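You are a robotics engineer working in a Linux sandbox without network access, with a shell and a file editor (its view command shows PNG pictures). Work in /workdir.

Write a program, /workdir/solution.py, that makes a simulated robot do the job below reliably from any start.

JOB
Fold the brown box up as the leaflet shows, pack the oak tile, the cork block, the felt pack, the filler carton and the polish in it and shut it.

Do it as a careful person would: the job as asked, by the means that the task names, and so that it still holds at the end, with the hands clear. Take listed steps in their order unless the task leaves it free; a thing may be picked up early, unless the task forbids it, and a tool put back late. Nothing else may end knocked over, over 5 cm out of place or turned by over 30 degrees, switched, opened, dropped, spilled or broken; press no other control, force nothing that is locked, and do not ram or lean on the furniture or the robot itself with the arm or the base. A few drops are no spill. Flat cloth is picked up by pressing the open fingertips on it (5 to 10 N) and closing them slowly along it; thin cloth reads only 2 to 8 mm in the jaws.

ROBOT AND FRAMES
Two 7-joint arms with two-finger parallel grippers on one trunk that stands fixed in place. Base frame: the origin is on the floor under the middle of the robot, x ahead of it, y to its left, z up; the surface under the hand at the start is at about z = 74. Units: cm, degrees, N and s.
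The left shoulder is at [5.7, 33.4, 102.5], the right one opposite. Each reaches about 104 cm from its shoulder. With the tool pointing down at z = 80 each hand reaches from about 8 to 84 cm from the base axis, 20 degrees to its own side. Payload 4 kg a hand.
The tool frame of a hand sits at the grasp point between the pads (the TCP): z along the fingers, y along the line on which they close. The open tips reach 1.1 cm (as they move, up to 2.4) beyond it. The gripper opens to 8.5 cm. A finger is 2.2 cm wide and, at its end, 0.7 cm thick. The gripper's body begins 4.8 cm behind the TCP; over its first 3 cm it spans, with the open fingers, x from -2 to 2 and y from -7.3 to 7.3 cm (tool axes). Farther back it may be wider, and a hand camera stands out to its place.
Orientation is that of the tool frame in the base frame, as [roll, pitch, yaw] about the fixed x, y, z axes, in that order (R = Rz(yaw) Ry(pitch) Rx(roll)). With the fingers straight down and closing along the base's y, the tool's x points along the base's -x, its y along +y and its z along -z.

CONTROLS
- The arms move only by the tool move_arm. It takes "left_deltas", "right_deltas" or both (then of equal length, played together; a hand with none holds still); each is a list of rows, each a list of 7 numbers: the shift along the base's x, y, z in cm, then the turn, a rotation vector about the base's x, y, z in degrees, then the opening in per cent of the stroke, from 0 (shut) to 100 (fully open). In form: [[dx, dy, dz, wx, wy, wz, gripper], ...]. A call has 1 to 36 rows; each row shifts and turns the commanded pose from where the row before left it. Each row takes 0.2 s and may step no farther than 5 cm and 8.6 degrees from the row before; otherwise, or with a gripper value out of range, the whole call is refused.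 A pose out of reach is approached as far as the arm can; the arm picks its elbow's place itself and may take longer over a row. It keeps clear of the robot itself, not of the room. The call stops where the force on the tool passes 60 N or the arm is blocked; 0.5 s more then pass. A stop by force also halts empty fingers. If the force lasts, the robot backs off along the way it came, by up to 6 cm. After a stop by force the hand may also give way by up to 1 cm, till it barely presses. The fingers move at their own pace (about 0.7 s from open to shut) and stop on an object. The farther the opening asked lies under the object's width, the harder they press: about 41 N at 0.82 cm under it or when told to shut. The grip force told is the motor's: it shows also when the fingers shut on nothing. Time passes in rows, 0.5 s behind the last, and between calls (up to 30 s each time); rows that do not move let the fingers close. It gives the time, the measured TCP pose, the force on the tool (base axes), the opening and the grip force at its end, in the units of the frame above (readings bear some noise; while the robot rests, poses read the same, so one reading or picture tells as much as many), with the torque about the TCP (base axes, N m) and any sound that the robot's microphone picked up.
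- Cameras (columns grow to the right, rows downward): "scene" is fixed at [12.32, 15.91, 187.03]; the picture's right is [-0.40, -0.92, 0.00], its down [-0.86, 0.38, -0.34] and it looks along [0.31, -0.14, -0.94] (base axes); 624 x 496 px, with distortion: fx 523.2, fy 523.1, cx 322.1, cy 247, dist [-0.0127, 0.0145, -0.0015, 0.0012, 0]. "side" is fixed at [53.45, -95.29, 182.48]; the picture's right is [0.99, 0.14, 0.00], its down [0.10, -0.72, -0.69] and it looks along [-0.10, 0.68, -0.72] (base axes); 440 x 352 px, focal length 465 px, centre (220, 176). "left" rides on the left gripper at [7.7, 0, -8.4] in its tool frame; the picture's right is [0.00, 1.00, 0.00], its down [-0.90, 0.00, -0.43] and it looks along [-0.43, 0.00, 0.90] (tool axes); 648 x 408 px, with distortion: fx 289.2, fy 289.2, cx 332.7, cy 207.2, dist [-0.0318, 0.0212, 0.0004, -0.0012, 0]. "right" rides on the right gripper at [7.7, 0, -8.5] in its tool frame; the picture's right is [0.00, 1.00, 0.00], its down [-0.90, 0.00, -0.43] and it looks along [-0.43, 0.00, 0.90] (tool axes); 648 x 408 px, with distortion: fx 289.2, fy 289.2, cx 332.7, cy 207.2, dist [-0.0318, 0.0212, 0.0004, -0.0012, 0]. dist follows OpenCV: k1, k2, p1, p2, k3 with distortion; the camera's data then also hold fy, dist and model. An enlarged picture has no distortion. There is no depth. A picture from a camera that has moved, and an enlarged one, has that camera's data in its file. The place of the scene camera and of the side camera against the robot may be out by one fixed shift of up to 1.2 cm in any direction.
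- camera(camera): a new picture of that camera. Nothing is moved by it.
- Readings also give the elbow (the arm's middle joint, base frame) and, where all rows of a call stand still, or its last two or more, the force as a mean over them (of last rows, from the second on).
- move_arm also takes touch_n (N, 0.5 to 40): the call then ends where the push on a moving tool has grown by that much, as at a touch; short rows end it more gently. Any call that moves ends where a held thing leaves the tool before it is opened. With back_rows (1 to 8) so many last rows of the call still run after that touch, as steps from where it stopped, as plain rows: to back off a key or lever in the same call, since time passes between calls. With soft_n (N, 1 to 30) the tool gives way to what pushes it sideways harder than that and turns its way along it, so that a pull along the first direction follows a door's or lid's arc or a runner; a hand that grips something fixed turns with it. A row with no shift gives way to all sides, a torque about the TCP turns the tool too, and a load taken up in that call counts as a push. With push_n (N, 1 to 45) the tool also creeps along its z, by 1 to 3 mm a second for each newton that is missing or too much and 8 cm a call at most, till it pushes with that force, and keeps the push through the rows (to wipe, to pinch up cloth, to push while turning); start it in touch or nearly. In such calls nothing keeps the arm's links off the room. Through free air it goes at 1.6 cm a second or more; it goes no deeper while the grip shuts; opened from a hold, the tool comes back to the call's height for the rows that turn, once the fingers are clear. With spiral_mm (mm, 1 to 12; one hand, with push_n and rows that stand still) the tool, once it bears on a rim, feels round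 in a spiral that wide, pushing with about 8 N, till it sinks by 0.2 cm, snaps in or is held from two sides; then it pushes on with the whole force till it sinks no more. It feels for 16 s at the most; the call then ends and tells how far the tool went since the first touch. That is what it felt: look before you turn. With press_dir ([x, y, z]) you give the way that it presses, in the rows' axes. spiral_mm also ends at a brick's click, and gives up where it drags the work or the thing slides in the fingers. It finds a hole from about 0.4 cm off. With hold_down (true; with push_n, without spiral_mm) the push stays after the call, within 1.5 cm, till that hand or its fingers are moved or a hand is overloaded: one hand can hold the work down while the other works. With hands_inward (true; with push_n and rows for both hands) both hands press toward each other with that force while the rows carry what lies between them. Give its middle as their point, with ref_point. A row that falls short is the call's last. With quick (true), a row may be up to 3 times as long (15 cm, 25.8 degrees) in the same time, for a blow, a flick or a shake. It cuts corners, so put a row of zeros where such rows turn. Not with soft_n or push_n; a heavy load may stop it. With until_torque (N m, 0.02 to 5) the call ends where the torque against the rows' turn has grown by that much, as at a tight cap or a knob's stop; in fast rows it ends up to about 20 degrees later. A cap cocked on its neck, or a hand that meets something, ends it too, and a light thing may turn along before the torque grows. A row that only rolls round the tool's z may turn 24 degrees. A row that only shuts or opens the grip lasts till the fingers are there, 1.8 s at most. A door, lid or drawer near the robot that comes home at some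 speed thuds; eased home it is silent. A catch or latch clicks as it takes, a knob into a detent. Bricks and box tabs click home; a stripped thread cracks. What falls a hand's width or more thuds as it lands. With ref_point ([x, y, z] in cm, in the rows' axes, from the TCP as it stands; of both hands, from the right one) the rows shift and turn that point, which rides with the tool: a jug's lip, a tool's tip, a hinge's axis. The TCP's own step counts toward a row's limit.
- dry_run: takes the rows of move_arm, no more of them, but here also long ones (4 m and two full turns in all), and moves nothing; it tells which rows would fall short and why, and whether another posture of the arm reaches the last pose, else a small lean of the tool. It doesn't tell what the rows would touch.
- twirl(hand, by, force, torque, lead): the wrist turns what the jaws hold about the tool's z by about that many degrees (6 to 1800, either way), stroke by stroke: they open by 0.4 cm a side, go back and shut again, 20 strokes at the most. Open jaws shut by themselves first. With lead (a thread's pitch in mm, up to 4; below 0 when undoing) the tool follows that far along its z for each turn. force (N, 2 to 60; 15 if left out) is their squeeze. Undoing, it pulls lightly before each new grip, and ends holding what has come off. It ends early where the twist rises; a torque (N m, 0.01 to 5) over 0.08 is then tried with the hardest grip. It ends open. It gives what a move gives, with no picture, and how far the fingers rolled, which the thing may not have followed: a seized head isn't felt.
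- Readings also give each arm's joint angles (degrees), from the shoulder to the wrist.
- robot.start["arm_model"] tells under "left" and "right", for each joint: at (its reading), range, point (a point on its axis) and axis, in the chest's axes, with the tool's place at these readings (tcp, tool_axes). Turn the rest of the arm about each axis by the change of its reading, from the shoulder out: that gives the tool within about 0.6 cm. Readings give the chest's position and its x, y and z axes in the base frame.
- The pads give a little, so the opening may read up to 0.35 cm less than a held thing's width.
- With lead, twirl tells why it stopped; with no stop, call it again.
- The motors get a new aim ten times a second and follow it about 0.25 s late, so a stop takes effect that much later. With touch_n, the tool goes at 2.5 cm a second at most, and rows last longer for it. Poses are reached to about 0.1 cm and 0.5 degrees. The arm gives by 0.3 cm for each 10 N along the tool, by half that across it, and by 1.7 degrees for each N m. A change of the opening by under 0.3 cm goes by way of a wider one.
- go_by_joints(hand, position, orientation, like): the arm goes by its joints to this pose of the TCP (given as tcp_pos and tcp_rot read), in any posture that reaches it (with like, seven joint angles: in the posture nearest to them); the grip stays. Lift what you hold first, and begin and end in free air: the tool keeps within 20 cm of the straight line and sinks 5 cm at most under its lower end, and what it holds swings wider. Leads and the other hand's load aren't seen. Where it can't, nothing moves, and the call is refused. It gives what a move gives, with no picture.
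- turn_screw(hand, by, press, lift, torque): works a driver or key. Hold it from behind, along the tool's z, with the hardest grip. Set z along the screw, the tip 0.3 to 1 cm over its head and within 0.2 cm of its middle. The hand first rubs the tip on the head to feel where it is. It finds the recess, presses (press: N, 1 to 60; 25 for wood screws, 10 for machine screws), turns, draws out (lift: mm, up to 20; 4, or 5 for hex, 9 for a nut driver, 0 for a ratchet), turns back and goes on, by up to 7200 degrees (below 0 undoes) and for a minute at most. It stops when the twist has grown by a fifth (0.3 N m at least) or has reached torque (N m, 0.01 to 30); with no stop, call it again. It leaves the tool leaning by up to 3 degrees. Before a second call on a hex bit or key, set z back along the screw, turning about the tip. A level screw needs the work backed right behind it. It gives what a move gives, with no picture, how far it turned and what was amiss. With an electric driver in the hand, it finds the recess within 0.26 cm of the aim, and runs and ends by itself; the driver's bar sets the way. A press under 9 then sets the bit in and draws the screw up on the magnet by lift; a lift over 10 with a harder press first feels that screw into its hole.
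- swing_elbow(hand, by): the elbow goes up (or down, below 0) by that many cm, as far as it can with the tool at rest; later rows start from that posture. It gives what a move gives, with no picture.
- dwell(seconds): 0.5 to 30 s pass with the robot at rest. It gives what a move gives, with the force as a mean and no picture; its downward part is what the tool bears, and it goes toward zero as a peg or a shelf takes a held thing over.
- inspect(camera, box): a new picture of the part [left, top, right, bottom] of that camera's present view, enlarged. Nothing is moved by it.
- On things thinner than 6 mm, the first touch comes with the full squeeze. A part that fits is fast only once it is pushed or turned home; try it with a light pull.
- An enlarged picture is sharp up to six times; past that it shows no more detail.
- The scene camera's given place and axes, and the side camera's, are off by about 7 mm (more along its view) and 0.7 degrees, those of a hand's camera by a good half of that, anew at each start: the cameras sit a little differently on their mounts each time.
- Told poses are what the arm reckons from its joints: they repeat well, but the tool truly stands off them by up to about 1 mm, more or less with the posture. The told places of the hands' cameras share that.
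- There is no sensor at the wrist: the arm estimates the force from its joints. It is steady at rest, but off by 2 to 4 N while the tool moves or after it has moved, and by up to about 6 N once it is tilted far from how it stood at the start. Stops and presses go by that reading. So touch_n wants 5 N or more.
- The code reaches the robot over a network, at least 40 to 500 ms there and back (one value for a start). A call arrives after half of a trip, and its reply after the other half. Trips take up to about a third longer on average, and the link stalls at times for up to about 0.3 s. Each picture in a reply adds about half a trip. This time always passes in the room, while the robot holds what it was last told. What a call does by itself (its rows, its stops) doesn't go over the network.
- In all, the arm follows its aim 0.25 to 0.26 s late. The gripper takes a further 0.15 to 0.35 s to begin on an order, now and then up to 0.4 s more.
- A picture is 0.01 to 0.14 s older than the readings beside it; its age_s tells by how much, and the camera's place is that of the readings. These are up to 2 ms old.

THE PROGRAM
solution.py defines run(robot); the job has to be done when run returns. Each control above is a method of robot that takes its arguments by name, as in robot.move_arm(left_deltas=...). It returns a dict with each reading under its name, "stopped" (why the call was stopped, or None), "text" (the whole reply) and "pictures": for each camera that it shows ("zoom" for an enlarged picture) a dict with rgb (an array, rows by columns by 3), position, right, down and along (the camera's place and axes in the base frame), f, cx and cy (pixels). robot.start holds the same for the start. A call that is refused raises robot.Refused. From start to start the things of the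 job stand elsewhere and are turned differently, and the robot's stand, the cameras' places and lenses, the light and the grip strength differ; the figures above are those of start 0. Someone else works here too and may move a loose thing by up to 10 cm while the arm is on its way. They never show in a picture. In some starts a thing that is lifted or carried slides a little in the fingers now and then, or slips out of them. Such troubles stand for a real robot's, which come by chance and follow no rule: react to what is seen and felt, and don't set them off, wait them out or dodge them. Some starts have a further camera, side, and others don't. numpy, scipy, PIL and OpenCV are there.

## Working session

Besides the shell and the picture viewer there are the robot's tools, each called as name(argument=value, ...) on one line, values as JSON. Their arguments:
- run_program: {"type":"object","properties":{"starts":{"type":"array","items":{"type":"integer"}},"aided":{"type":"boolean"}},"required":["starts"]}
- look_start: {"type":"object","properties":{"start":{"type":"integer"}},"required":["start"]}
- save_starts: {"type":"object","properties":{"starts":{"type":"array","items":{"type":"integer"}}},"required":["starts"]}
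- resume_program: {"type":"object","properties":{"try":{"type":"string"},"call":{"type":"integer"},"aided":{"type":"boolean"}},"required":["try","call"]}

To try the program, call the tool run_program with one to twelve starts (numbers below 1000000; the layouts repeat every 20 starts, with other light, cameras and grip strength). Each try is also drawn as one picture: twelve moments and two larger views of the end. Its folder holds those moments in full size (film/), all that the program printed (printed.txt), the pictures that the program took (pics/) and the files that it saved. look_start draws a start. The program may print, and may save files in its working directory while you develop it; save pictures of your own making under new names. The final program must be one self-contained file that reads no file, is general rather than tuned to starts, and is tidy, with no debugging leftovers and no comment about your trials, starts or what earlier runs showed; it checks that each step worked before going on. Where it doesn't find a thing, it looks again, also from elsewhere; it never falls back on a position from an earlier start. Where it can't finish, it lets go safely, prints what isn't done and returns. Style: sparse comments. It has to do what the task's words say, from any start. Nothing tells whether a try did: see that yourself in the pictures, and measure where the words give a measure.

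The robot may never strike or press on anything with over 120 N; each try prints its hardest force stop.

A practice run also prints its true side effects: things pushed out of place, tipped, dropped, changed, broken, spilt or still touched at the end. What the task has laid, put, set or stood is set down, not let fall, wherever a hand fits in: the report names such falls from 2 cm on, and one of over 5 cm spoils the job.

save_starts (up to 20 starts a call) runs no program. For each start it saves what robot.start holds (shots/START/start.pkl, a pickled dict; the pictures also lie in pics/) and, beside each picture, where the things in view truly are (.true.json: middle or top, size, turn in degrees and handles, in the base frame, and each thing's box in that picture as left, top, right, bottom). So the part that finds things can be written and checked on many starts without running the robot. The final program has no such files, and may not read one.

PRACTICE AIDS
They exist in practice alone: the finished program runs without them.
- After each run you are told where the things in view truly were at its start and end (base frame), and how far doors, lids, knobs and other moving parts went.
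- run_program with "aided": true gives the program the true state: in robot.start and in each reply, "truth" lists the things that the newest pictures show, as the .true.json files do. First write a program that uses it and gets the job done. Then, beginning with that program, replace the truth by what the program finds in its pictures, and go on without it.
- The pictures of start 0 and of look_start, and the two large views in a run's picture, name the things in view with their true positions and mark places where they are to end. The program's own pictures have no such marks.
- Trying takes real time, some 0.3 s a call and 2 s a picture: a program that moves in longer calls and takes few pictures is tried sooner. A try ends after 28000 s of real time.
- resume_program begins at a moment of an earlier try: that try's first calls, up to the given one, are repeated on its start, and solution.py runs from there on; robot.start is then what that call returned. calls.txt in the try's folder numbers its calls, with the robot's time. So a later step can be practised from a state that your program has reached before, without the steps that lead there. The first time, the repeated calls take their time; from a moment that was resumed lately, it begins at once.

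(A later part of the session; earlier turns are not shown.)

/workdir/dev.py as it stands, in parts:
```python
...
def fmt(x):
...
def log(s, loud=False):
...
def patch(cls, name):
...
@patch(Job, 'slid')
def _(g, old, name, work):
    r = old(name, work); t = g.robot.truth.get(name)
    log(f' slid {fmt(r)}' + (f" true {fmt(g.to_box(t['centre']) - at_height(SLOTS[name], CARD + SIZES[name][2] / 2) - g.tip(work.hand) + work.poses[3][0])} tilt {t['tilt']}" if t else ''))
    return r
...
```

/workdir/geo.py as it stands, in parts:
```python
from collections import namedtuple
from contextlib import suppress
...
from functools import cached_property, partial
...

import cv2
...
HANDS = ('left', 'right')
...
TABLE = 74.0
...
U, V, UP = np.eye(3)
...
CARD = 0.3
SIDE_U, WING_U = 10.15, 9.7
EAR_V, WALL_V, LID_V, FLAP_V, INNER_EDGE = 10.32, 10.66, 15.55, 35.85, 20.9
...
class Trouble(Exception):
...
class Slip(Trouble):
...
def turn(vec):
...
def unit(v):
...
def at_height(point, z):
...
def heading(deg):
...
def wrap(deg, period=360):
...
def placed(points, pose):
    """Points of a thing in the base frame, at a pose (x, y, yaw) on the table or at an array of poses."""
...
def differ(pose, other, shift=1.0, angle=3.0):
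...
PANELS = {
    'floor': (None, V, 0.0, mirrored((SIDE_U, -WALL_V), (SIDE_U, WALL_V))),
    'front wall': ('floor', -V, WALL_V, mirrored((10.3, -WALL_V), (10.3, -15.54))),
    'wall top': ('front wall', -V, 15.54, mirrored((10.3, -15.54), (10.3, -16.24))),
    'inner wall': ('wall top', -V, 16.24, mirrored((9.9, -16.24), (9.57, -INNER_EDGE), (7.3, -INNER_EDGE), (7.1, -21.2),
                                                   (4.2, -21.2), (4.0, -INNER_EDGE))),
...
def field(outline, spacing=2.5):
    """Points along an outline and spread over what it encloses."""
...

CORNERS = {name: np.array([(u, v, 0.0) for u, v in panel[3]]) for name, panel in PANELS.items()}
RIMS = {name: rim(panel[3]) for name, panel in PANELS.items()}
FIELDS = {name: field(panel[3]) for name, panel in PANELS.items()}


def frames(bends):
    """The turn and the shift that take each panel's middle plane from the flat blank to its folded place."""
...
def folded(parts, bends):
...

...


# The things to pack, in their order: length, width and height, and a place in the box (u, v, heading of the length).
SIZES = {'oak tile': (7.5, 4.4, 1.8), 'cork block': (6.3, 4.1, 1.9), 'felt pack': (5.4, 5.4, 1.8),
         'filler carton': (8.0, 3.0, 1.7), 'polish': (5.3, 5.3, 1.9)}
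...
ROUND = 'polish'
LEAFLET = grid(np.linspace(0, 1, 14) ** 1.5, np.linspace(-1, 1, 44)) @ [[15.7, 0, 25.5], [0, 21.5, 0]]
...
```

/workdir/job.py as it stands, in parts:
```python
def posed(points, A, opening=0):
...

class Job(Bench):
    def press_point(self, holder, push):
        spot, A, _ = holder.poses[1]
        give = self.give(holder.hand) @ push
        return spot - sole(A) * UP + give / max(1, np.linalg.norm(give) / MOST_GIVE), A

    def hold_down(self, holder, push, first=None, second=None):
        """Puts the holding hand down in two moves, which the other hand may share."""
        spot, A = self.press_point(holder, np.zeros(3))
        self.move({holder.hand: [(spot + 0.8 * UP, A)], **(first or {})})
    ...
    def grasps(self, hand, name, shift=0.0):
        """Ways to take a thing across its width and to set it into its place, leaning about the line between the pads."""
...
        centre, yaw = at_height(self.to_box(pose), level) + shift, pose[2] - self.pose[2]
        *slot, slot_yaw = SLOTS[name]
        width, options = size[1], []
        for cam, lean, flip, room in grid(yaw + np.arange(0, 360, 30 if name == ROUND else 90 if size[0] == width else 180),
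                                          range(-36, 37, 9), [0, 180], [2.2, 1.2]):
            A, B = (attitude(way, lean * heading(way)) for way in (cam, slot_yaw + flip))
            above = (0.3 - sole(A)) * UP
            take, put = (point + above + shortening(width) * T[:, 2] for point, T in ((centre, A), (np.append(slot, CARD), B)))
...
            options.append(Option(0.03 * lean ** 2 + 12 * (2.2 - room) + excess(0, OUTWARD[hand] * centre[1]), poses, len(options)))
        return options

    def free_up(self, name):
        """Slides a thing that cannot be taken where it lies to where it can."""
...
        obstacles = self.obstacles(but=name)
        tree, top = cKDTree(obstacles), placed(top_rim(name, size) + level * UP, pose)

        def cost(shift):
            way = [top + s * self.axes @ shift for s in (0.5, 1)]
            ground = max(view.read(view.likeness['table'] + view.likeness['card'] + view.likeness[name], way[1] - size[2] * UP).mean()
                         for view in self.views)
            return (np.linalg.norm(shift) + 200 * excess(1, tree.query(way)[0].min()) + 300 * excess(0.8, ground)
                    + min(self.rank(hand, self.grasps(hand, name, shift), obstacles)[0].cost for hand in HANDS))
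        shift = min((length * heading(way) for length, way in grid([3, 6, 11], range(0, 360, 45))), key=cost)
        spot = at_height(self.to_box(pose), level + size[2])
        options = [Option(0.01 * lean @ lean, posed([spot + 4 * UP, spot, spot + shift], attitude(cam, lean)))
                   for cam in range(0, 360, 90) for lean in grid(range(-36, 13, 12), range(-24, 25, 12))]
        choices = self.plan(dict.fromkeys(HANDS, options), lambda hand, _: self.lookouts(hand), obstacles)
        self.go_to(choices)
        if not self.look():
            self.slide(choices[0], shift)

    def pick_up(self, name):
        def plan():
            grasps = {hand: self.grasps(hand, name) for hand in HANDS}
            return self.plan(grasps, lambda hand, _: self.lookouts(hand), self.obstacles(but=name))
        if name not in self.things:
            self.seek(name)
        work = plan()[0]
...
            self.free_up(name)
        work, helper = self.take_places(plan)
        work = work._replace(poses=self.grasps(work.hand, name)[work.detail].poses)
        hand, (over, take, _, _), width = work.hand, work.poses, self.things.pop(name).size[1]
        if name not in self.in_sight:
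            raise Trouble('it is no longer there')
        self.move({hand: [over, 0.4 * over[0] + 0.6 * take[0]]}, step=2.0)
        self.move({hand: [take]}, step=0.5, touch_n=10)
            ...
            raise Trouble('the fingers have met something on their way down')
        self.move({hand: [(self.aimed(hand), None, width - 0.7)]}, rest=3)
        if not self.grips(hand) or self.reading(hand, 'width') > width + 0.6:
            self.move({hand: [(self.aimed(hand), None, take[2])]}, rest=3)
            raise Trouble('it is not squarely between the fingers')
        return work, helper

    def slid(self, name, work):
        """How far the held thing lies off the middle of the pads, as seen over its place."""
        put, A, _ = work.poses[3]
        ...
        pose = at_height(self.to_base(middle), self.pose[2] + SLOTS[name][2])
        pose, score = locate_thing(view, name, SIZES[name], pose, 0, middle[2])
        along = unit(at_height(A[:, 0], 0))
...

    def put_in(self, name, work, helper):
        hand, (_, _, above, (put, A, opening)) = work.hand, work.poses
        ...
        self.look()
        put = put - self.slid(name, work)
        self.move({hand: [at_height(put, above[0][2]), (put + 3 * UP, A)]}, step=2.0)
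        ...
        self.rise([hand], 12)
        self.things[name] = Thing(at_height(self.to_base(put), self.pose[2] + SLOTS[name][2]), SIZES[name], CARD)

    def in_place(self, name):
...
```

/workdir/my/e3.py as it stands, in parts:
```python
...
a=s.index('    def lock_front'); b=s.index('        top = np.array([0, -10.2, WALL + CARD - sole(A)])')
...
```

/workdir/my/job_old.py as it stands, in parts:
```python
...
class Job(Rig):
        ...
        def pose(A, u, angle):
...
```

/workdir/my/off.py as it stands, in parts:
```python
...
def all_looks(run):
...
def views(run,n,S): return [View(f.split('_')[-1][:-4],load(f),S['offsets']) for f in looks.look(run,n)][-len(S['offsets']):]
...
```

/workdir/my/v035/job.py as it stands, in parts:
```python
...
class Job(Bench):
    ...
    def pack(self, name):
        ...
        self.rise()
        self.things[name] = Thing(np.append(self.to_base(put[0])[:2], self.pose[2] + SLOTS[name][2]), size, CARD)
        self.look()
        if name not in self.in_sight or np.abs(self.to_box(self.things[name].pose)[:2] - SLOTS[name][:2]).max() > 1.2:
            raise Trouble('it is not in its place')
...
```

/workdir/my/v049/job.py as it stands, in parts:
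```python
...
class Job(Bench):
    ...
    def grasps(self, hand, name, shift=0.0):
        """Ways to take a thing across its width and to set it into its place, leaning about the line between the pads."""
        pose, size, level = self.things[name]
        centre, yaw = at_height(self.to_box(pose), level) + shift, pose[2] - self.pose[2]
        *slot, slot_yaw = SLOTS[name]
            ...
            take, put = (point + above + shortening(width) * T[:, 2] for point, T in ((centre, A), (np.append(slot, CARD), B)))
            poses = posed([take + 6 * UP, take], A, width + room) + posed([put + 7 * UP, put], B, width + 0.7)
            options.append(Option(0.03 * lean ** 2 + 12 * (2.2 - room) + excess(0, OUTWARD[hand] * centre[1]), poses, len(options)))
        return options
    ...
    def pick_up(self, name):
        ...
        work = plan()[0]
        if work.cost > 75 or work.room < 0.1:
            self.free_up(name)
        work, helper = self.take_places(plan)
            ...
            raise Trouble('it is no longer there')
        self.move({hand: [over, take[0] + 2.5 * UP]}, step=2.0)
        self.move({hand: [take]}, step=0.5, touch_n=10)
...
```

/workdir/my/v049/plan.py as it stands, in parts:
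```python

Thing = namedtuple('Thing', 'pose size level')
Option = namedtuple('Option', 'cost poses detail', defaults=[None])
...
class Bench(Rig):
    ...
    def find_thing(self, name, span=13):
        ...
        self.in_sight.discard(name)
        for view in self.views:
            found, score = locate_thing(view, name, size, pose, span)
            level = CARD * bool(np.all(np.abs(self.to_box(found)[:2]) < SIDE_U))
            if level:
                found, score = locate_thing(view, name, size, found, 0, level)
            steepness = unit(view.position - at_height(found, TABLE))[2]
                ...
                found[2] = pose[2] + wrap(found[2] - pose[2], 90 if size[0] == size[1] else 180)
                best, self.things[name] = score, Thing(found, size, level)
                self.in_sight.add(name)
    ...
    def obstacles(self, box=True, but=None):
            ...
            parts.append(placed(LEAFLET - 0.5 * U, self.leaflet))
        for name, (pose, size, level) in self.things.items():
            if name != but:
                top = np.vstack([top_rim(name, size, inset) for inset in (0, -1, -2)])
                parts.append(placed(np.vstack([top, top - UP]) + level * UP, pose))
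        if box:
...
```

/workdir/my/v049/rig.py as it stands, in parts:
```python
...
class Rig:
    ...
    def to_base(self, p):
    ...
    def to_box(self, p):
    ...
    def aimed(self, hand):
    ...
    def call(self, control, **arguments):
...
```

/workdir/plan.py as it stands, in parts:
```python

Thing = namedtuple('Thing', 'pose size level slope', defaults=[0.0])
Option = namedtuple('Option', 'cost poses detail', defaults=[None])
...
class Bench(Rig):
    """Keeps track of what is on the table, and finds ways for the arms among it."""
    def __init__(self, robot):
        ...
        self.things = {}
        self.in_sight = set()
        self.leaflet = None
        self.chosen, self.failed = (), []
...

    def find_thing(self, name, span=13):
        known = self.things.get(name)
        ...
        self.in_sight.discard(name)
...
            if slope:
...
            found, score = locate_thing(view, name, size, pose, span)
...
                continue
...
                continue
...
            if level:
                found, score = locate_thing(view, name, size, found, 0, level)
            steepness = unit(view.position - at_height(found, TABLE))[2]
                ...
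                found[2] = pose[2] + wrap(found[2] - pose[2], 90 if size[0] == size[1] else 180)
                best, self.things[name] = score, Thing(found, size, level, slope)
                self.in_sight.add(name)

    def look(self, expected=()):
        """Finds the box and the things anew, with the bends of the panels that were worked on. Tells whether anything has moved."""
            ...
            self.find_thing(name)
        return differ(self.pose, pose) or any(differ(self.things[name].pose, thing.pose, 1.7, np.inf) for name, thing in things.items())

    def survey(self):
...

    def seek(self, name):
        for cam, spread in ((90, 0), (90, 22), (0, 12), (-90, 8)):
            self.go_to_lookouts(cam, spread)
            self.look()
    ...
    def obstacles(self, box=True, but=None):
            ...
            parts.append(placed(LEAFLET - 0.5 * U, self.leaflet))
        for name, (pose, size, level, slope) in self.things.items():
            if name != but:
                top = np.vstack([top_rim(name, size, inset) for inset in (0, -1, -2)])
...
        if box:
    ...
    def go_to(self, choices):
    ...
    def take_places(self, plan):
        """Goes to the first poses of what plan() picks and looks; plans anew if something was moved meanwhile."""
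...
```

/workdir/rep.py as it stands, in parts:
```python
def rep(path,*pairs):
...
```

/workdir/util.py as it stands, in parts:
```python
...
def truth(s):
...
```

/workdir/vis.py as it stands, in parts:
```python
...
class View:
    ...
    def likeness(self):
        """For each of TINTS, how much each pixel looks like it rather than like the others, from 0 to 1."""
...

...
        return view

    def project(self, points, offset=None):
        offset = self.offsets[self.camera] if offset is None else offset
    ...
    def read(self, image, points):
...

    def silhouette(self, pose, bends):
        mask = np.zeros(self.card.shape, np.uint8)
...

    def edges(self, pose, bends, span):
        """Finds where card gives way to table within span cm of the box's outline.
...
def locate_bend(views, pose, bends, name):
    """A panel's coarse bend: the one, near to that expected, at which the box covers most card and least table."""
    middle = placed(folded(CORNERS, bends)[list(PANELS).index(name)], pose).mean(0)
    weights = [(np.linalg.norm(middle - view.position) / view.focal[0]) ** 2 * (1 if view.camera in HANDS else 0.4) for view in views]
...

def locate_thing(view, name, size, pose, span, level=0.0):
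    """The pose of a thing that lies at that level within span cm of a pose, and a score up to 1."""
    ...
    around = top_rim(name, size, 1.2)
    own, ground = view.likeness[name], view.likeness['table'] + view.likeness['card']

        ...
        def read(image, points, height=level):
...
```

```bash
cd /workdir && grep -c "def pinch" job.py && mkdir -p my/v049 && cp geo.py vis.py rig.py plan.py job.py my/v049/ && cat > my/e53.py <<'E'
from rep import rep
rep('geo.py','from contextlib import suppress\n','from contextlib import suppress\nfrom copy import copy\n',
'''# The things to pack, in their order''','''def sloped(points, slope):
    """Points on the flat lid, once it is raised to that slope."""
    hinge = np.array([0, WALL_V, CARD / 2])
    return hinge + (points - hinge) @ turn(slope * U).T


# The things to pack, in their order''')
rep('vis.py','''    def project(self, points''','''    def moved(self, position, spin):
        view = copy(self)
        view.position, view.axes = position, spin @ self.axes
        return view

    def project(self, points''')
rep('plan.py',"'pose size level')","'pose size level slope', defaults=[0.0])",
'''        for view in self.views:
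            found, score = locate_thing(view, name, size, pose, span)
            level = CARD * bool(np.all(np.abs(self.to_box(found)[:2]) < SIDE_U))
            if level:
''','''        lid = self.bends['back wall'] + 0.6 * self.bends['lid']
        for slope, view in product([0.0] + [lid] * bool(lid > 10 and (not known or known.slope)), self.views):
            if slope:
                view = view.moved(self.to_base(sloped(self.to_box(view.position), -slope)), turn(-slope * self.axes @ U))
            found, score = locate_thing(view, name, size, pose, span)
            u, v, _ = self.to_box(found)
            if abs(u) < SIDE_U and WALL_V + 3 < v < FLAP_V and lid > 10 and not slope:
                continue
            if slope and not (abs(u) < SIDE_U and WALL_V < v < FLAP_V + 2):
                continue
            level = CARD * bool(slope or max(abs(u), abs(v)) < SIDE_U)
            if level:
''','Thing(found, size, level)','Thing(found, size, level, slope)',
'for name, (pose, size, level) in','for name, (pose, size, level, slope) in',
"parts.append(placed(np.vstack([top, top - UP]) + level * UP, pose))","parts.append(self.to_base(sloped(self.to_box(placed(np.vstack([top, top - UP]) + level * UP, pose)), slope)))")
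rep('geo.py','from functools import cached_property, partial\n','from functools import cached_property, partial\nfrom itertools import product\n')
rep('job.py','''        pose, size, level = self.things[name]
        centre''','''        pose, size, level, slope = self.things[name]
        centre''','''            poses = posed([take + 6 * UP, take], A, width + room) + posed([put + 7 * UP, put], B, width + 0.7)
''','''            poses = posed(sloped([take + 6 * UP, take], slope), turn(slope * U) @ A, width + room)
            poses += posed([put + 7 * UP, put], B, width + 0.7)
''','''        pose, size, level = self.things[name]
        obstacles''','''        pose, size, level, _ = self.things[name]
        obstacles''','''        if work.cost > 75 or work.room < 0.1:
''','''        if (work.cost > 75 or work.room < 0.1) and not self.things[name].slope:
''','[over, take[0] + 2.5 * UP]','[over, 0.4 * over[0] + 0.6 * take[0]]')
E
PYTHONPATH=. python3 my/e53.py && cat > extra.py <<'E'
DROPS = {'oak tile': [22], 'cork block': [14], 'felt pack': [-10.5], 'filler carton': [-9], 'polish': [-11.5]}
CARRY = []
@patch(Job, 'put_in')
def _(g, old, name, work, helper):
    CARRY[:] = [name, work.hand]
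    try: return old(name, work, helper)
    finally: CARRY.clear()
@patch(Rig, 'move')
def _(g, old, ways, step=3.0, rest=0, **o):
    if CARRY and DROPS.get(CARRY[0]) and step == 4.8:
        name, hand = CARRY; v = DROPS[name][0]; vs = np.array([(p[0] if isinstance(p, tuple) else p)[1] for p in ways[hand]])
        if vs.min() <= v <= vs.max():
            k = int(np.abs(vs - v).argmin()); DROPS[name].pop(0)
            old({h: w[:k + 1] for h, w in ways.items()}, step)
            p = g.aimed(hand); p[1] = v; old({hand: [p]})
            old({hand: [(p, None, g.opening[hand] + 1.2)]}, rest=8)
            g.call('camera', camera='scene'); g.call('camera', camera=hand); t = g.robot.truth[name]
            log(f"DROP {name} from {fmt(p)} -> {fmt(g.to_box(t['centre']))} yaw {t['yaw'] - g.pose[2]:.0f} tilt {t['tilt']}", True)
            raise Slip('dropped')
    return old(ways, step, rest, **o)
@patch(Job, 'pick_up')
def _(g, old, name):
    r = old(name); t = g.robot.truth[name]; log(f" picked {fmt(r[0].poses[1])} true {fmt(g.to_box(t['centre']))} tilt {t['tilt']}"); return r
E
python3 mk.py 18 046_start14 13
```

```text
2
resume runs/046_start14 226
```

resume_program(try="046_start14", call=226, aided=true)

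```text
start 14: the program ran to its end; ended at 697 s after 143 calls; force stops 1, the hardest at 78 N; side effects: kit sander was dropped, not set down; cork block was let fall 9 cm into its place; picture: runs/050_start14/film.png
truly, at the start (base frame, cm): brown box middle [48.5, -9.9, 74.1], turned 16.0 degrees; oak tile middle [58.6, 31.9, 74.9], turned -96.0 degrees; brown box inside top [48.5, -9.7, 74.3], turned 16.0 degrees; cork block middle [68.1, 46.8, 74.9], turned -129.0 degrees; felt pack middle [37.5, -38.5, 74.9], turned 123.0 degrees; filler carton middle [51.2, -45.3, 74.8], turned 49.0 degrees; polish middle [31.9, -28.2, 74.9], turned -105.0 degrees; brown box inner wall middle [53.8, -27.8, 74.1], turned to 0.0 degrees (shut 90.0, open 0.0); brown box wall top middle [53.0, -25.2, 74.1], turned to -0.0 degrees (shut 90.0, open 0.0); brown box front wall middle [52.2, -22.5, 74.1], turned to -0.0 degrees (shut 90.0, open 0.0); brown box left front ear middle [40.2, -26.2, 74.1], turned to -0.0 degrees (shut 90.0, open 0.0); brown box right front ear middle [64.3, -19.1, 74.1], turned to -0.0 degrees (shut 90.0, open 0.0); brown box back wall middle [44.8, 2.7, 74.1], turned to -0.0 degrees (shut 90.0, open 0.0); brown box lid middle [41.3, 14.8, 74.1], turned to 0.0 degrees (shut 90.0, open 0.0); brown box right lid wing middle [52.4, 18.4, 74.1], turned to 0.0 degrees (shut 90.0, open 0.0); brown box right back ear middle [56.9, 6.2, 74.1], turned to 0.0 degrees (shut 90.0, open 0.0)
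truly, at the end (base frame, cm): brown box middle [48.4, -10.6, 74.1], turned 17.0 degrees; oak tile middle [42.6, -8.0, 75.2], turned 106.0 degrees; brown box inside top [48.4, -10.4, 74.3], turned 17.0 degrees; cork block middle [56.9, 8.9, 76.1], turned 166.0 degrees; felt pack middle [37.5, -38.5, 74.9], turned 123.0 degrees; filler carton middle [51.2, -45.3, 74.8], turned 49.0 degrees; polish middle [31.9, -28.2, 74.9], turned -105.0 degrees; leaflet middle [84.4, -9.6, 87.3], turned -96.0 degrees; brown box lid flap middle [38.5, 22.6, 86.4], turned to 33.2 degrees (shut 90.0, open 0.0); brown box lid middle [41.5, 12.7, 80.6], turned to -2.3 degrees (shut 90.0, open 0.0); brown box right lid wing middle [50.7, 15.0, 82.5], turned to 95.3 degrees (shut 90.0, open 0.0); brown box left lid wing middle [32.4, 9.5, 82.5], turned to 93.6 degrees (shut 90.0, open 0.0); brown box right side middle [58.1, -7.6, 76.6], turned to 90.3 degrees (shut 90.0, open 0.0); brown box back wall middle [44.7, 1.8, 75.3], turned to 26.7 degrees (shut 90.0, open 0.0); brown box right back ear middle [52.6, 1.4, 76.6], turned to 91.9 degrees (shut 90.0, open 0.0); brown box left back ear middle [38.4, -3.0, 76.6], turned to 93.7 degrees (shut 90.0, open 0.0)
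truly, parts that move: brown box inner wall turns from 90 (shut) to 0 (open) degrees: 0 at the start, -0.8 to 109.9 on the way, 86.2 at the end; brown box wall top turns from 90 (shut) to 0 (open) degrees: -0 at the start, -0 to 98.3 on the way, 92.9 at the end; brown box front wall turns from 90 (shut) to 0 (open) degrees: -0 at the start, -0 to 90.8 on the way, 89.4 at the end; brown box left front ear turns from 90 (shut) to 0 (open) degrees: -0 at the start, -73.8 to 164.9 on the way, 89.6 at the end; brown box right front ear turns from 90 (shut) to 0 (open) degrees: -0 at the start, -75.9 to 163.2 on the way, 89.6 at the end; brown box back wall turns from 90 (shut) to 0 (open) degrees: -0 at the start, -0.2 to 90.6 on the way, 26.7 at the end; brown box lid turns from 90 (shut) to 0 (open) degrees: 0 at the start, -2.3 to 0.2 on the way, -2.3 at the end; brown box right lid wing turns from 90 (shut) to 0 (open) degrees: 0 at the start, 0 to 161.8 on the way, 95.3 at the end
DROP oak tile from [10,22,16.7] -> [14.2,25.5,0.9] yaw 20 tilt 180
Could not pack the oak tile: dropped
DROP cork block from [11.1,14,10.3] -> [13.8,16.3,2.1] yaw 150 tilt 90
Could not pack the cork block: dropped
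Could not pack the cork block: it is no longer there
Could not pack the cork block: it is no longer there
Could not pack the cork block: stopped in row 24 (left hand): the arm was blocked (hand on something outside); the commanded pose is now the measured one
Could not pack the cork block: stopped in row 25 (right hand): the force on the tool passed its limit at 78 N (the readings are from after the stop); the commanded pose is now the measured one
FAILED pack the cork block
```

```bash
cd /workdir && sed -n '/DROP oak/,$p' runs/050_start14/log.txt | grep -v " elbow \| rise \|let_go\|pick_up\|put_in" | cut -c1-135
```

```text
DROP oak tile from [10,22,16.7] -> [14.2,25.5,0.9] yaw 20 tilt 180
TROUBLE #241 dropped
 #242 t491 _ l:[10,22.1,19.7] F[-0,-0,-1] w4.88/0 
 #243 t492 _ r:[0.1,-18,21.1] F[-0,1,-2] 
 look #247 err[-0.1,0,-0.6]
 plan l c0 [0,22,18]A(-90;-0,-0) sw32 + r c6 [0,-10,18]A(90;-0,-0) sw32 gap11.4
 #248 t498 _ l:[0,22.1,18] F[1,-1,-0] r:[0,-10,18] F[-1,1,-3] box[0.1,-0,0.6,0] 
 look #252 err[-0.1,0,-0.5]
 plan l c87 [14.2,25.8,6.6]A(-71;9,-26) sw32 + r c6 [0,-10,18]A(90;-0,-0) sw32 gap8.1
 plan l c2 [14.3,25.7,5.8]A(0;-0,-0) sw32 + r c6 [0,-10,18]A(90;-0,-0) sw32 gap23.5
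 #253 t511 _ l:[14.2,25.7,5.8] F[-1,-1,-0] r:[0,-10,18] F[-1,2,-3] 
 look #257 err[-0,0,-0.5] lid=1/-2
 #258 t516 _ l:[14.2,25.8,2.6] F[-0,-0,-0] 
 #259 t517 _ l:[14.2,25.8,1.8] F[-1,1,11] 
 #260 t519 _ l:[17.1,25.8,1.8] F[-2,-0,8] 
 #261 t520 _ l:[17,25.9,9] F[-0,-1,0] 
 MOVED #265 err[-0,0,-0.5] bw=24/27 lid=2/-2
 plan l c2 [17.3,25.6,6.1]A(-70;-0,-0) sw32 + r c11 [6,-18,18]A(90;-0,-0) sw32 gap7.7
 #266 t529 _ l:[17.3,25.7,6.1] F[-0,-1,-0] w6.64/0 r:[6.1,-18,17.9] F[-2,0,-3] 
 look #270 err[-0.1,0,-0.5] lid=1/-2
 #271 t534 _ l:[17.2,25.5,2.4] F[-1,-1,-1] w6.64/0 
 #272 t536 _ l:[17.2,25.6,0.1] F[0,-1,0] w6.64/0 
 #273 t539 _ l:[17.2,25.5,0.1] F[1,-0,0] w4.39/25 
 picked ([17.2,25.4,0.1] A(-70;-0,-0) 6.6) true [17.2,25.5,0.9] tilt 180
 #274 t540 _ l:[17.2,25.6,9] F[1,0,1] w4.39/25 
 #275 t544 _ l:[-4.5,4.1,7.4] F[0,1,-2] w4.39/25 r:[6.1,-18,18] F[-1,2,-0] 
 look #279 err[-0,0,-0.4] lid=1/-2
 slid [0.3,0,0] true [0,-0,0] tilt 180
 #280 t548 _ l:[-4.7,4.1,3.4] F[0,-1,0] w4.39/25 box[0,-0.1,0.4,0] 
 #281 t551 _ l:[-4.7,4.1,0.4] F[0,-0,6] w4.39/25 
 #282 t553 _ l:[-4.8,4.2,0.4] F[-1,-2,-2] w5.11/0 
 #283 t554 _ l:[-4.8,4.2,3.4] F[-0,1,-2] w5.11/0 
 #284 t555 _ l:[-4.8,4.3,12] F[0,-0,-1] w5.08/0 
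 look #288 err[-0,0,-0.4]
== 14 pack the cork block #288 t555
 plan l c1 [35.2,49.5,6.1]A(34;-0,-0) sw32 + r c5 [0,-26,18]A(90;-0,-0) sw32 gap5.0
 plan l c1 [35.2,49.5,6.1]A(34;-0,-0) sw32 + r c5 [0,-26,18]A(90;-0,-0) sw32 gap5.0
 #289 t564 _ l:[35.2,49.5,6.1] F[-0,0,0] w6.28/0 r:[0,-26,18] F[-1,1,-2] 
 look #293 err[-0.1,0,-0.5]
 #294 t569 _ l:[35.3,49.5,2.4] F[1,0,-0] w6.28/0 
 #295 t571 _ l:[35.3,49.4,0] F[-0,-1,1] w6.28/0 
 #296 t574 _ l:[35.3,49.4,0] F[0,0,-1] w4.19/26 
 picked ([35.3,49.5,0.1] A(35;-0,-0) 6.3) true [35.2,49.4,1] tilt 0
 #297 t575 _ l:[35.2,49.5,9] F[-1,-0,-1] w4.19/25 
 #298 t579 _ l:[11.2,13.3,10.3] F[1,0,0] w4.19/25 r:[-0,-26,18] F[-2,-1,-0] 
 #299 t580 _ l:[11.1,14,10.3] F[1,-2,-1] w4.19/25 
 #300 t583 _ l:[11.1,14,10.3] F[1,-1,-0] w4.61/0 
DROP cork block from [11.1,14,10.3] -> [13.8,16.3,2.1] yaw 150 tilt 90
TROUBLE #302 dropped
 #303 t585 _ l:[11.1,14.1,13.3] F[-1,-1,0] w4.61/0 
 #304 t586 _ r:[-0.1,-25.9,21] F[-1,-1,-1] 
 look #308 err[-0,0,-0.5]
 plan l c1 [0,22,18]A(-90;-0,-0) sw32 + r c7 [0,-10,18]A(90;-0,-0) sw32 gap11.4
 #309 t593 _ l:[-0.1,22,17.9] F[-0,-1,0] r:[-0,-10,18] F[-2,-0,-1] 
 look #313 err[-0.1,0.1,-0.4]
 plan l c2 [13.6,18.4,6.1]A(-21;-0,-0) sw32 + r c12 [-12,-18,18]A(90;-0,-0) sw32 gap4.6
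 plan l c2 [13.6,18.4,6.1]A(-21;-0,-0) sw32 + r c12 [-12,-18,18]A(90;-0,-0) sw32 gap4.6
 #314 t603 _ l:[13.6,18.4,6.2] F[-0,-1,-1] w6.32/0 r:[-12.1,-17.9,18] F[1,-0,-2] 
 MOVED #318 err[-0,0,-0.4] lid=1/-2 cor[-0.1,-0.9,1.6]
 plan l c19 [13.4,15.4,6.5]A(-29;16,-9) sw12 + r c9 [0,-18,18]A(90;-0,-0) sw32 gap6.5
 #319 t608 _ l:[13.5,18.5,9] F[1,-0,-1] w6.32/0 
 #320 t610 _ l:[13.3,15.4,6.4] F[-1,-1,0] w6.32/0 r:[-0.1,-18,18] F[-0,1,-2] 
 look #325 err[-0,0.1,-0.5] cor[-0.1,-0.9,1.6] no-cor
TROUBLE #325 it is no longer there
 #326 t618 _ l:[14.1,14.9,9.3] F[0,0,-0] w6.32/0 
 #327 t619 _ r:[-0.1,-18,21] F[-2,1,-0] 
 look #331 err[-0.1,0,-0.4]
 plan l c1 [0,22,18]A(-90;-0,-0) sw32 + r c12 [0,-10,18]A(90;-0,-0) sw32 gap11.4
 #332 t627 _ l:[0,22,18] F[1,0,-1] r:[-0.1,-9.9,18] F[-1,0,-1] 
 look #337 err[-0,0,-0.4]
 plan l c2 [13.6,18.4,6.1]A(-21;-0,-0) sw32 + r c18 [-12,-18,18]A(90;-0,-0) sw32 gap4.6
 plan l c2 [13.6,18.4,6.1]A(-21;-0,-0) sw32 + r c18 [-12,-18,18]A(90;-0,-0) sw32 gap4.6
 #338 t640 _ l:[13.6,18.3,6.1] F[-1,-2,0] w6.32/0 r:[-12,-17.9,18] F[-0,2,-2] 
 look #342 err[-0,0,-0.4] lid=1/-2 cor[-0.7,2,9.9] no-cor
TROUBLE #342 it is no longer there
 #343 t646 _ l:[13.6,18.3,9.1] F[0,-0,1] w6.32/0 
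 #344 t647 _ r:[-12.1,-17.8,21.1] F[0,2,-2] 
 look #348 err[-0,0,-0.4] lid=1/-2
 plan l c2 [0,22,18]A(-90;-0,-0) sw32 + r c19 [0,-10,18]A(90;-0,-0) sw32 gap11.4
 #349 t654 _ l:[0,22,18] F[1,0,-0] r:[-0.2,-9.9,18] F[-2,-1,-2] 
 look #353 err[-0,0,-0.4]
 plan r c104 [21.9,-15.6,6.3]A(149;-8,5) sw32 + l c0 [0,22,18]A(-90;-0,-0) sw32 gap13.9
 plan r c75 [21.9,-15.5,5.9]A(180;-24,12) sw32 + l c0 [0,22,18]A(-90;-0,-0) sw32 gap14.9
 #354 t666 _ l:[0.1,22,18] F[1,-1,0] r:[21.8,-15.4,5.9] F[-2,-0,-2] 
 MOVED #358 err[-0.1,0.1,-0.4] cor[22.4,-18.8,-44.7]
 plan l c197 [29.8,-8.3,6.8]A(-75;-9,35) sw32 + r c24 [6,-18,18]A(90;-0,-0) sw32 gap6.9
 #359 t672 _ r:[21.8,-15.4,9] F[-2,1,-1] 
STOP #360 stopped in row 24 (left hand): the arm was blocked (hand on something outside); the commanded pose is now the measured one
 #360 t679 _ l:[30.2,-8.6,10.7] F[-2,2,1] w6.52/0 r:[5.9,-17.9,18] F[-3,0,-2] 
TROUBLE #360 stopped in row 24 (left hand): the arm was blocked (hand on something outside); the commanded pose is now the measured one
 #361 t681 _ l:[29.6,-6.9,13] F[1,-2,-1] w6.91/2 
 #362 t682 _ r:[6,-17.9,21.1] F[-3,2,-2] 
 MOVED #366 err[-0,0,-0.3] cor[24.4,-19.7,-45.1]
 plan l c202 [31.5,-9.8,6.8]A(-76;-9,35) sw32 + r c28 [-6,-18,18]A(90;-0,-0) sw32 gap6.9
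 plan r c128 [31.5,-9.7,5.9]A(180;-36,24) sw32 + l c0 [0,22,18]A(-90;-0,-0) sw32 gap8.4
STOP #367 stopped in row 25 (right hand): the force on the tool passed its limit at 78 N (the readings are from after the stop); the co
 #367 t694 _ l:[0.1,22,18.1] F[0,-0,-2] r:[31.6,-9.5,12.3] F[-4,3,-2] 
TROUBLE #367 stopped in row 25 (right hand): the force on the tool passed its limit at 78 N (the readings are from after the stop); the
 #368 t696 _ l:[0.1,21.9,21] F[1,1,-1] 
 #369 t697 _ r:[29.8,-8.4,14.3] F[-1,-0,-4] 
FAILED pack the cork block
```

View /workdir/runs/050_start14/film.png

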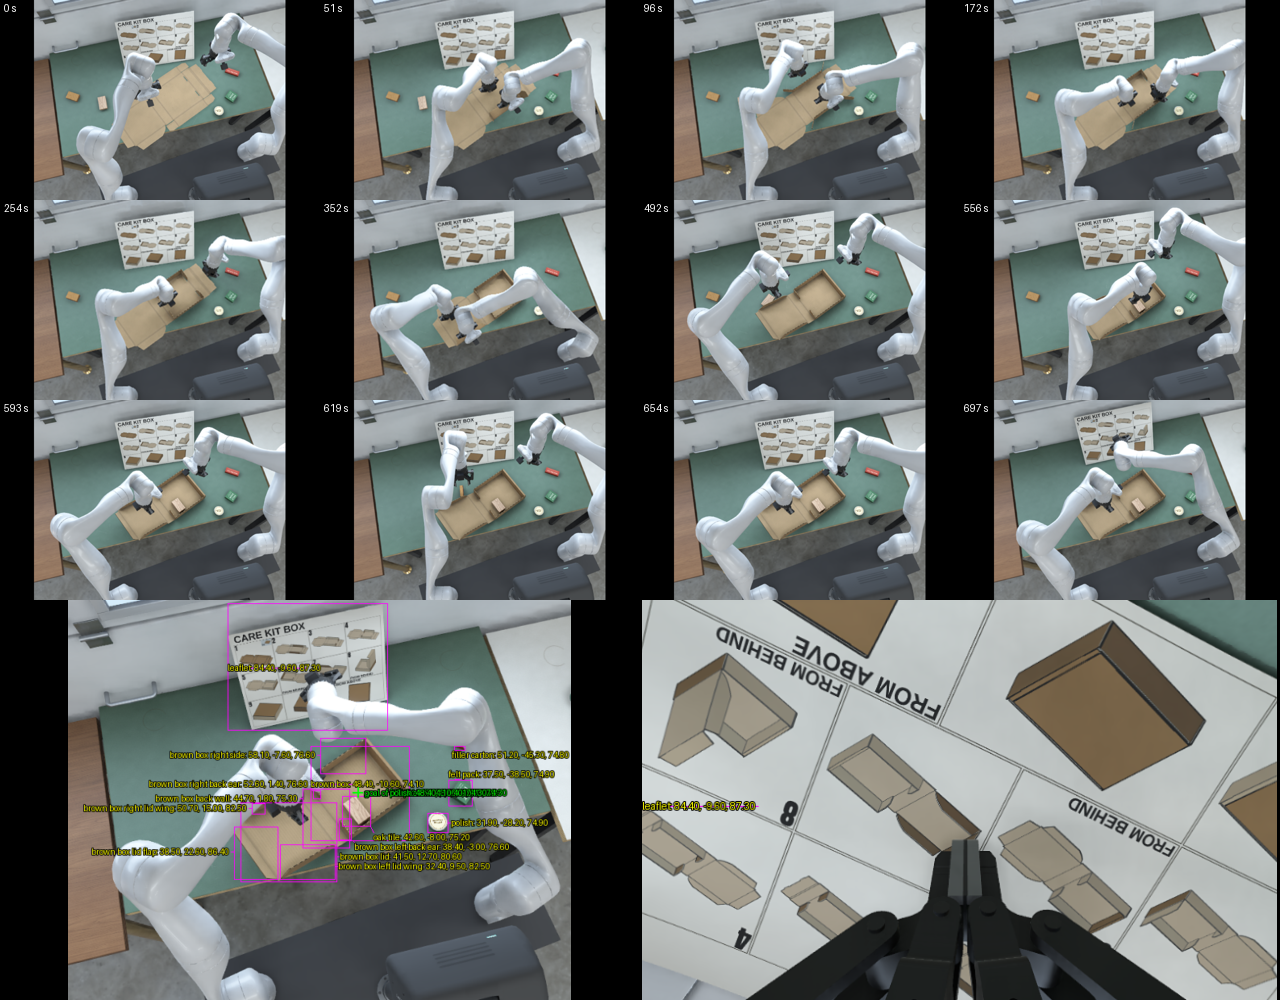

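```bash
cd /workdir && cat > my/e54.py <<'E'
from rep import rep
s=open('plan.py').read(); a=s.index('    def find_thing'); b=s.index('    def look(')
s=s[:a]+'''    def sightings(self, view, name, size, pose, span):
        """Where a picture shows a thing: on the table or in the box and, if it has gone astray, on the lid."""
        slope = self.bends['back wall'] + 0.6 * self.bends['lid']
        lid = placed(sloped(CORNERS['lid'], slope), self.pose)
        shown = 1 - view.cover([placed(LEAFLET[LEAFLET[:, 2] > 2], self.leaflet)] + [lid] * bool(slope > 10))
        found, score = locate_thing(view, name, size, pose, span, shown=shown)
        level = CARD * bool(np.abs(self.to_box(found)[:2]).max() < SIDE_U)
        if level:
            found, score = locate_thing(view, name, size, found, 0, level, shown)
        yield score * view.trust(found), Thing(found, size, level)
        if name in self.astray and slope > 10:
            view = view.moved(self.to_base(sloped(self.to_box(view.position), -slope)), turn(-slope * self.axes @ U))
            found, score = locate_thing(view, name, size, self.to_base(23 * V), 11, CARD)
            u, v, _ = self.to_box(found)
            yield score * view.trust(found) * (abs(u) < WING_U and v > WALL_V), Thing(found, size, CARD, slope)

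    def find_thing(self, name, span=13):
        known = self.things.get(name)
        pose, span, size = (known.pose, span, known.size) if known else (self.pose, 70, SIZES[name])
        sizes = [size] + [(size[0], size[2], size[1])] * (name in self.astray and name != ROUND)
        score, thing = max((seen for view, size in product(self.views, sizes) for seen in self.sightings(view, name, size, pose, span)),
                           key=lambda seen: seen[0] - 0.02 * seen[1].size[2])
        self.in_sight.discard(name)
        if score > 0.55:
            thing.pose[2] = pose[2] + wrap(thing.pose[2] - pose[2], 90 if thing.size[0] == thing.size[1] else 180)
            self.things[name] = thing
            self.in_sight.add(name)

'''+s[b:]
open('plan.py','w').write(s)
rep('plan.py','        self.in_sight = set()\n','        self.in_sight, self.astray = set(), set()\n',
'''    def seek(self, name):
''','''    def seek(self, name):
        self.astray.add(name)
''','''        return differ(self.pose, pose) or any(differ(self.things[name].pose, thing.pose, 1.7, np.inf) for name, thing in things.items())
''','''        return differ(self.pose, pose) or any(differ(new.pose, old.pose, 1.7, np.inf) or new.size != old.size
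                                              for new, old in zip(self.things.values(), things.values()))
''')
s=open('vis.py').read(); a=s.index('    def silhouette'); b=s.index('    def edges(')
s=s[:a]+'''    def trust(self, pose):
        steepness = unit(self.position - at_height(pose, TABLE))[2]
        return np.interp(steepness, [0.3, 0.6, 0.9], [0.5, 0.85, 1]) * (1.15 if self.camera in HANDS else 0.9)

    def cover(self, bodies):
        """The pixels that convex bodies cover, each given by points on it."""
        mask = np.zeros(self.card.shape, np.uint8)
        for points in bodies:
            seen = (points - self.position) @ self.axes
            points = points[np.abs(seen[:, :2]).max(1) < 3 * seen[:, 2]]
            if len(points) > 2:
                cv2.fillConvexPoly(mask, cv2.convexHull(np.int32(8 * self.project(points))), 1, shift=3)
        return mask.astype(np.float32)

    def silhouette(self, pose, bends):
        return self.cover(placed(points, pose) for points in folded(SLABS, bends))

'''+s[b:]
open('vis.py','w').write(s)
rep('vis.py','pose, span, level=0.0):','pose, span, level=0.0, shown=1):',"own, ground = view.likeness[name],","own, ground = view.likeness[name] * shown,",
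'placed(folded(CORNERS, bends)','placed(folded(SLABS, bends)')
rep('plan.py',"CORNERS['lid']","SLABS['lid']")
rep('geo.py','''CORNERS = {name: np.array([(u, v, 0.0) for u, v in panel[3]]) for name, panel in PANELS.items()}
''','','''FIELDS = {name: field(panel[3]) for name, panel in PANELS.items()}
''','''FIELDS = {name: field(panel[3]) for name, panel in PANELS.items()}
SLABS = {name: np.array([(u, v, z) for u, v in [*panel[3], *RIMS[name][0][:, :2]] for z in (-CARD / 2, CARD / 2)])
         for name, panel in PANELS.items()}
''')
rep('job.py','''class Job(Bench):
''','''def with_room(choices):
    if choices[0].room < -0.8:
        raise Trouble('there is no room for the hand')
    return choices


class Job(Bench):
''','''        self.go_to(choices)
        if not self.look():
            self.slide''','''        self.go_to(with_room(choices))
        if not self.look():
            self.slide''','''        work, helper = self.take_places(plan)
        work = work._replace''','''        work, helper = self.take_places(lambda: with_room(plan()))
        work = work._replace''','''        hand, (over, take, _, _), width = work.hand, work.poses, self.things.pop(name).size[1]
''','''        hand, (over, take, _, _), size = work.hand, work.poses, self.things.pop(name).size
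''','None, width - 0.7)]}','None, size[1] - 0.7)]}',"'width') > width + 0.6","'width') > size[1] + 0.6",
'''        return work, helper

    def slid(self, name, work):''','''        return size, work, helper

    def slid(self, name, size, work):''','locate_thing(view, name, SIZES[name], pose, 0','locate_thing(view, name, size, pose, 0',
'def put_in(self, name, work, helper)','def put_in(self, name, size, work, helper)','self.slid(name, work)','self.slid(name, size, work)',
'SLOTS[name][2]), SIZES[name], CARD)\n','SLOTS[name][2]), size, CARD)\n        self.astray.discard(name)\n')
rep('dev.py','''def _(g, old, name, work):
    r = old(name, work)''','''def _(g, old, name, size, work):
    r = old(name, size, work)''')
rep('extra.py','name, work, helper):','name, size, work, helper):','old(name, work, helper)','old(name, size, work, helper)','r[0].poses','r[1].poses')
E
PYTHONPATH=. python3 my/e54.py && cat > my/t14.py <<'E'
# t14.py run name call... : all sightings of an astray thing
exec(open('my/off.py').read()); exec(open('rig.py').read()+open('plan.py').read())
run,name=sys.argv[1:3]; L=all_looks(run); name=[n for n in SIZES if n.startswith(name)][0]
for n in map(int,sys.argv[3:]):
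    S,T=L[n]; g=Bench.__new__(Bench); g.__dict__.update(S); g.astray={name}; g.views=views(run,n,S); t=T[name]
    print(n,'true',g.to_box(t['centre']).round(1),round(t['yaw']-g.pose[2]),t['tilt']); a,b,c=SIZES[name]
    out=[(s,v.camera,th) for v in g.views for size in [(a,b,c),(a,c,b)][:1+(name!=ROUND)] for s,th in g.sightings(v,name,size,g.pose,70)]
    for s,cam,th in sorted(out,key=lambda x:-x[0])[:4]:
        print(f'   {s:.2f} {cam} h{th.size[2]} sl{th.slope:.0f}',sloped(at_height(g.to_box(th.pose),th.level+th.size[2]/2),th.slope).round(1),round(wrap(th.pose[2]-g.pose[2],180)))
E
python3 my/t14.py 050_start14 cork 313 318 325 342 353
```

```text
313 true [13.7 16.2  2.1] 149 90
   0.88 left h4.1 sl0 [13.1 33.5  2. ] 80
   0.88 right h4.1 sl0 [-1.9 -9.5  2.3] 0
   0.77 left h4.1 sl25 [ 8.9 21.8  7.8] 90
   0.73 scene h4.1 sl0 [ 0.1 -9.3  2.3] -1
318 true [13.7 16.2  2.1] 149 90
   1.15 left h4.1 sl0 [13.8 16.3  2. ] -32
   0.75 scene h4.1 sl0 [-3.5 -9.4  2.3] 0
   0.74 side h4.1 sl0 [ 4.3 -7.4  2.3] -21
   0.55 left h1.9 sl0 [13.4 15.3  1. ] -29
325 true [13.7 16.2  2.1] 149 90
   1.05 left h4.1 sl0 [13.7 16.3  2. ] -31
   0.75 scene h4.1 sl0 [13.6 16.4  2. ] -30
   0.74 side h4.1 sl0 [ 0.7 -6.6  2.3] -37
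   0.54 right h4.1 sl0 [ 16.8 -13.4   2. ] 63
342 true [13.8 16.2  2.1] 149 90
   1.15 left h4.1 sl0 [13.8 16.4  2. ] -31
   0.76 side h4.1 sl0 [-2.1 -5.9  2.3] 10
   0.72 scene h4.1 sl0 [-3.3 -9.3  2.3] 3
   0.53 side h1.9 sl0 [ -2.9 -11.2   1. ] 85
353 true [13.7 16.2  2.1] 149 90
   0.91 left h4.1 sl0 [13.5 36.   2. ] 81
   0.90 right h4.1 sl0 [ 9.4 -2.8  2.3] 90
   0.77 left h4.1 sl25 [ 8.9 23.1  8.3] -90
   0.73 scene h4.1 sl0 [-0.5 -9.3  2.3] 3
```

```bash
cd /workdir && cat > my/t15.py <<'E'
exec(open('my/off.py').read())
run,name,n=sys.argv[1:4]; n=int(n); name=[x for x in SIZES if x.startswith(name)][0]
S,T=all_looks(run)[n]; V_=views(run,n,S); a,b=[],[]
for v,f in zip(V_,looks.look(run,n)[-len(V_):]):
    if v.camera=='side': continue
    a.append(cv2.resize(cv2.imread(f),(460,310))); b.append(cv2.resize(cv2.cvtColor(np.uint8(255*v.likeness[name]),cv2.COLOR_GRAY2BGR),(460,310)))
cv2.imwrite('my/m.png',np.vstack([np.hstack(a),np.hstack(b)]))
E
python3 my/t15.py 050_start14 cork 313
```

```text
(no output)
```

View /workdir/my/m.png

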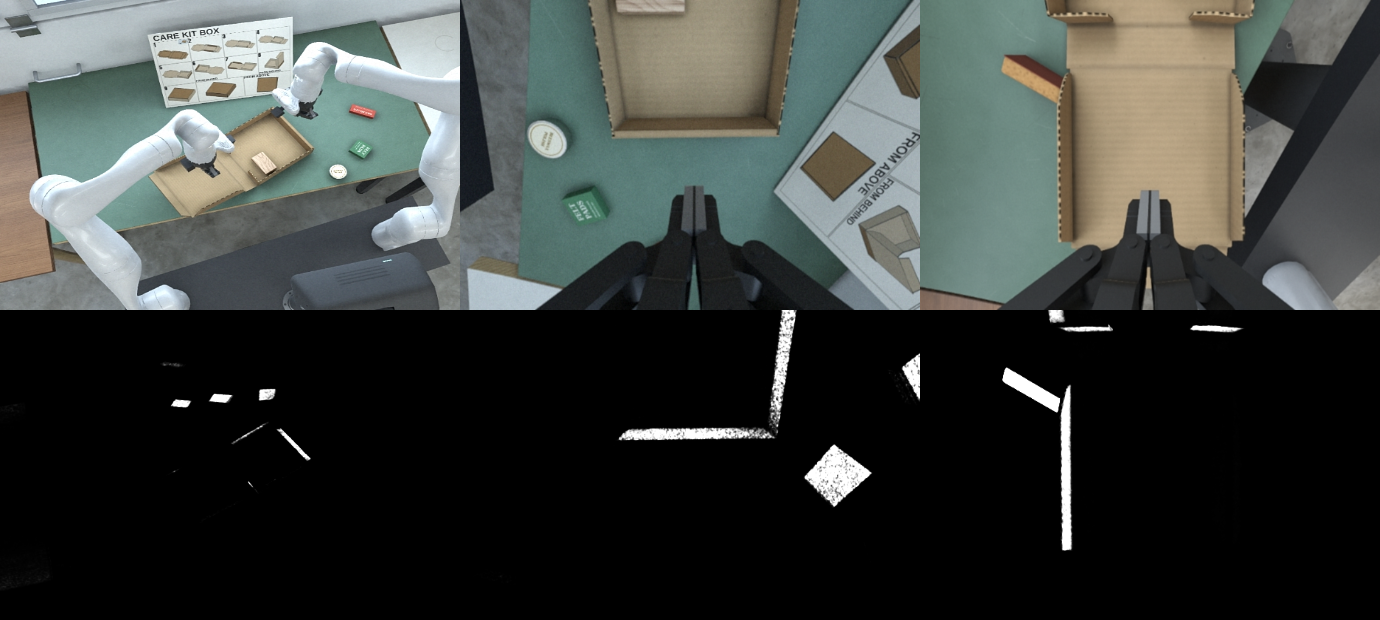

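```bash
cd /workdir && cat > my/e55.py <<'E'
from rep import rep
rep('plan.py','''        lid = placed(sloped(SLABS['lid'], slope), self.pose)
        shown = 1 - view.cover([placed(LEAFLET[LEAFLET[:, 2] > 2], self.leaflet)] + [lid] * bool(slope > 10))
''','''        shown = self.shown(view, 'back wall')
''','''            view = view.moved(''','''            shown = self.shown(view, 'back wall', 'lid')
            view = view.moved(''','11, CARD)','11, CARD, shown)','''    def sightings(''','''    def shown(self, view, *grounds):
        """The pixels off the leaflet and off the raised panels, which look much like cork, except those named."""
        panels = [placed(points, self.pose) for name, points in zip(PANELS, folded(SLABS, self.bends))
                  if name not in grounds and points[:, 2].max() > 2]
        return 1 - view.cover([placed(LEAFLET[LEAFLET[:, 2] > 2], self.leaflet)] + panels)

    def sightings(''')
E
PYTHONPATH=. python3 my/e55.py; python3 my/t14.py 050_start14 cork 313 353; cat > my/t16.py <<'E'
exec(open('my/off.py').read())
run='050_start14'; L=all_looks(run)
for n in (313,318,325,342):
    S,T=L[n]; t=T['cork block']; c=np.array(t['centre'])
    for v in views(run,n,S):
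        for s in (-1,1):
            nn=s*heading(t['yaw']+90)
            if unit(v.position-c)@nn>0.2 : print(n,v.camera,s,v.read(v.tint,(c+0.95*nn+0.5*UP)[None]).round(2))
E
python3 my/t16.py
```

```text
313 true [13.7 16.2  2.1] 149 90
   1.10 left h4.1 sl0 [13.7 16.3  2. ] -31
   0.70 side h4.1 sl0 [14.1 17.   2. ] -51
   0.56 side h1.9 sl0 [14.9 15.1  1. ] -34
   0.55 left h1.9 sl0 [15.7 17.3  1. ] -31
353 true [13.7 16.2  2.1] 149 90
   1.10 left h4.1 sl0 [13.8 16.2  2. ] -31
   0.70 side h4.1 sl0 [14.3 17.4  2. ] -56
   0.55 side h1.9 sl0 [15. 15.  1.] -33
   0.55 left h1.9 sl0 [15.7 17.3  1. ] -31
313 right 1 [[0. 0. 0.]]
313 left 1 [[ 0.38  0.05 -1.16]]
313 side -1 [[ 0.09 -0.2  -0.6 ]]
318 right 1 [[0. 0. 0.]]
318 side -1 [[ 0.08 -0.22 -0.61]]
325 right 1 [[0. 0. 0.]]
325 side -1 [[ 0.1  -0.19 -0.58]]
342 right 1 [[0. 0. 0.]]
342 side -1 [[ 0.09 -0.2  -0.62]]
```

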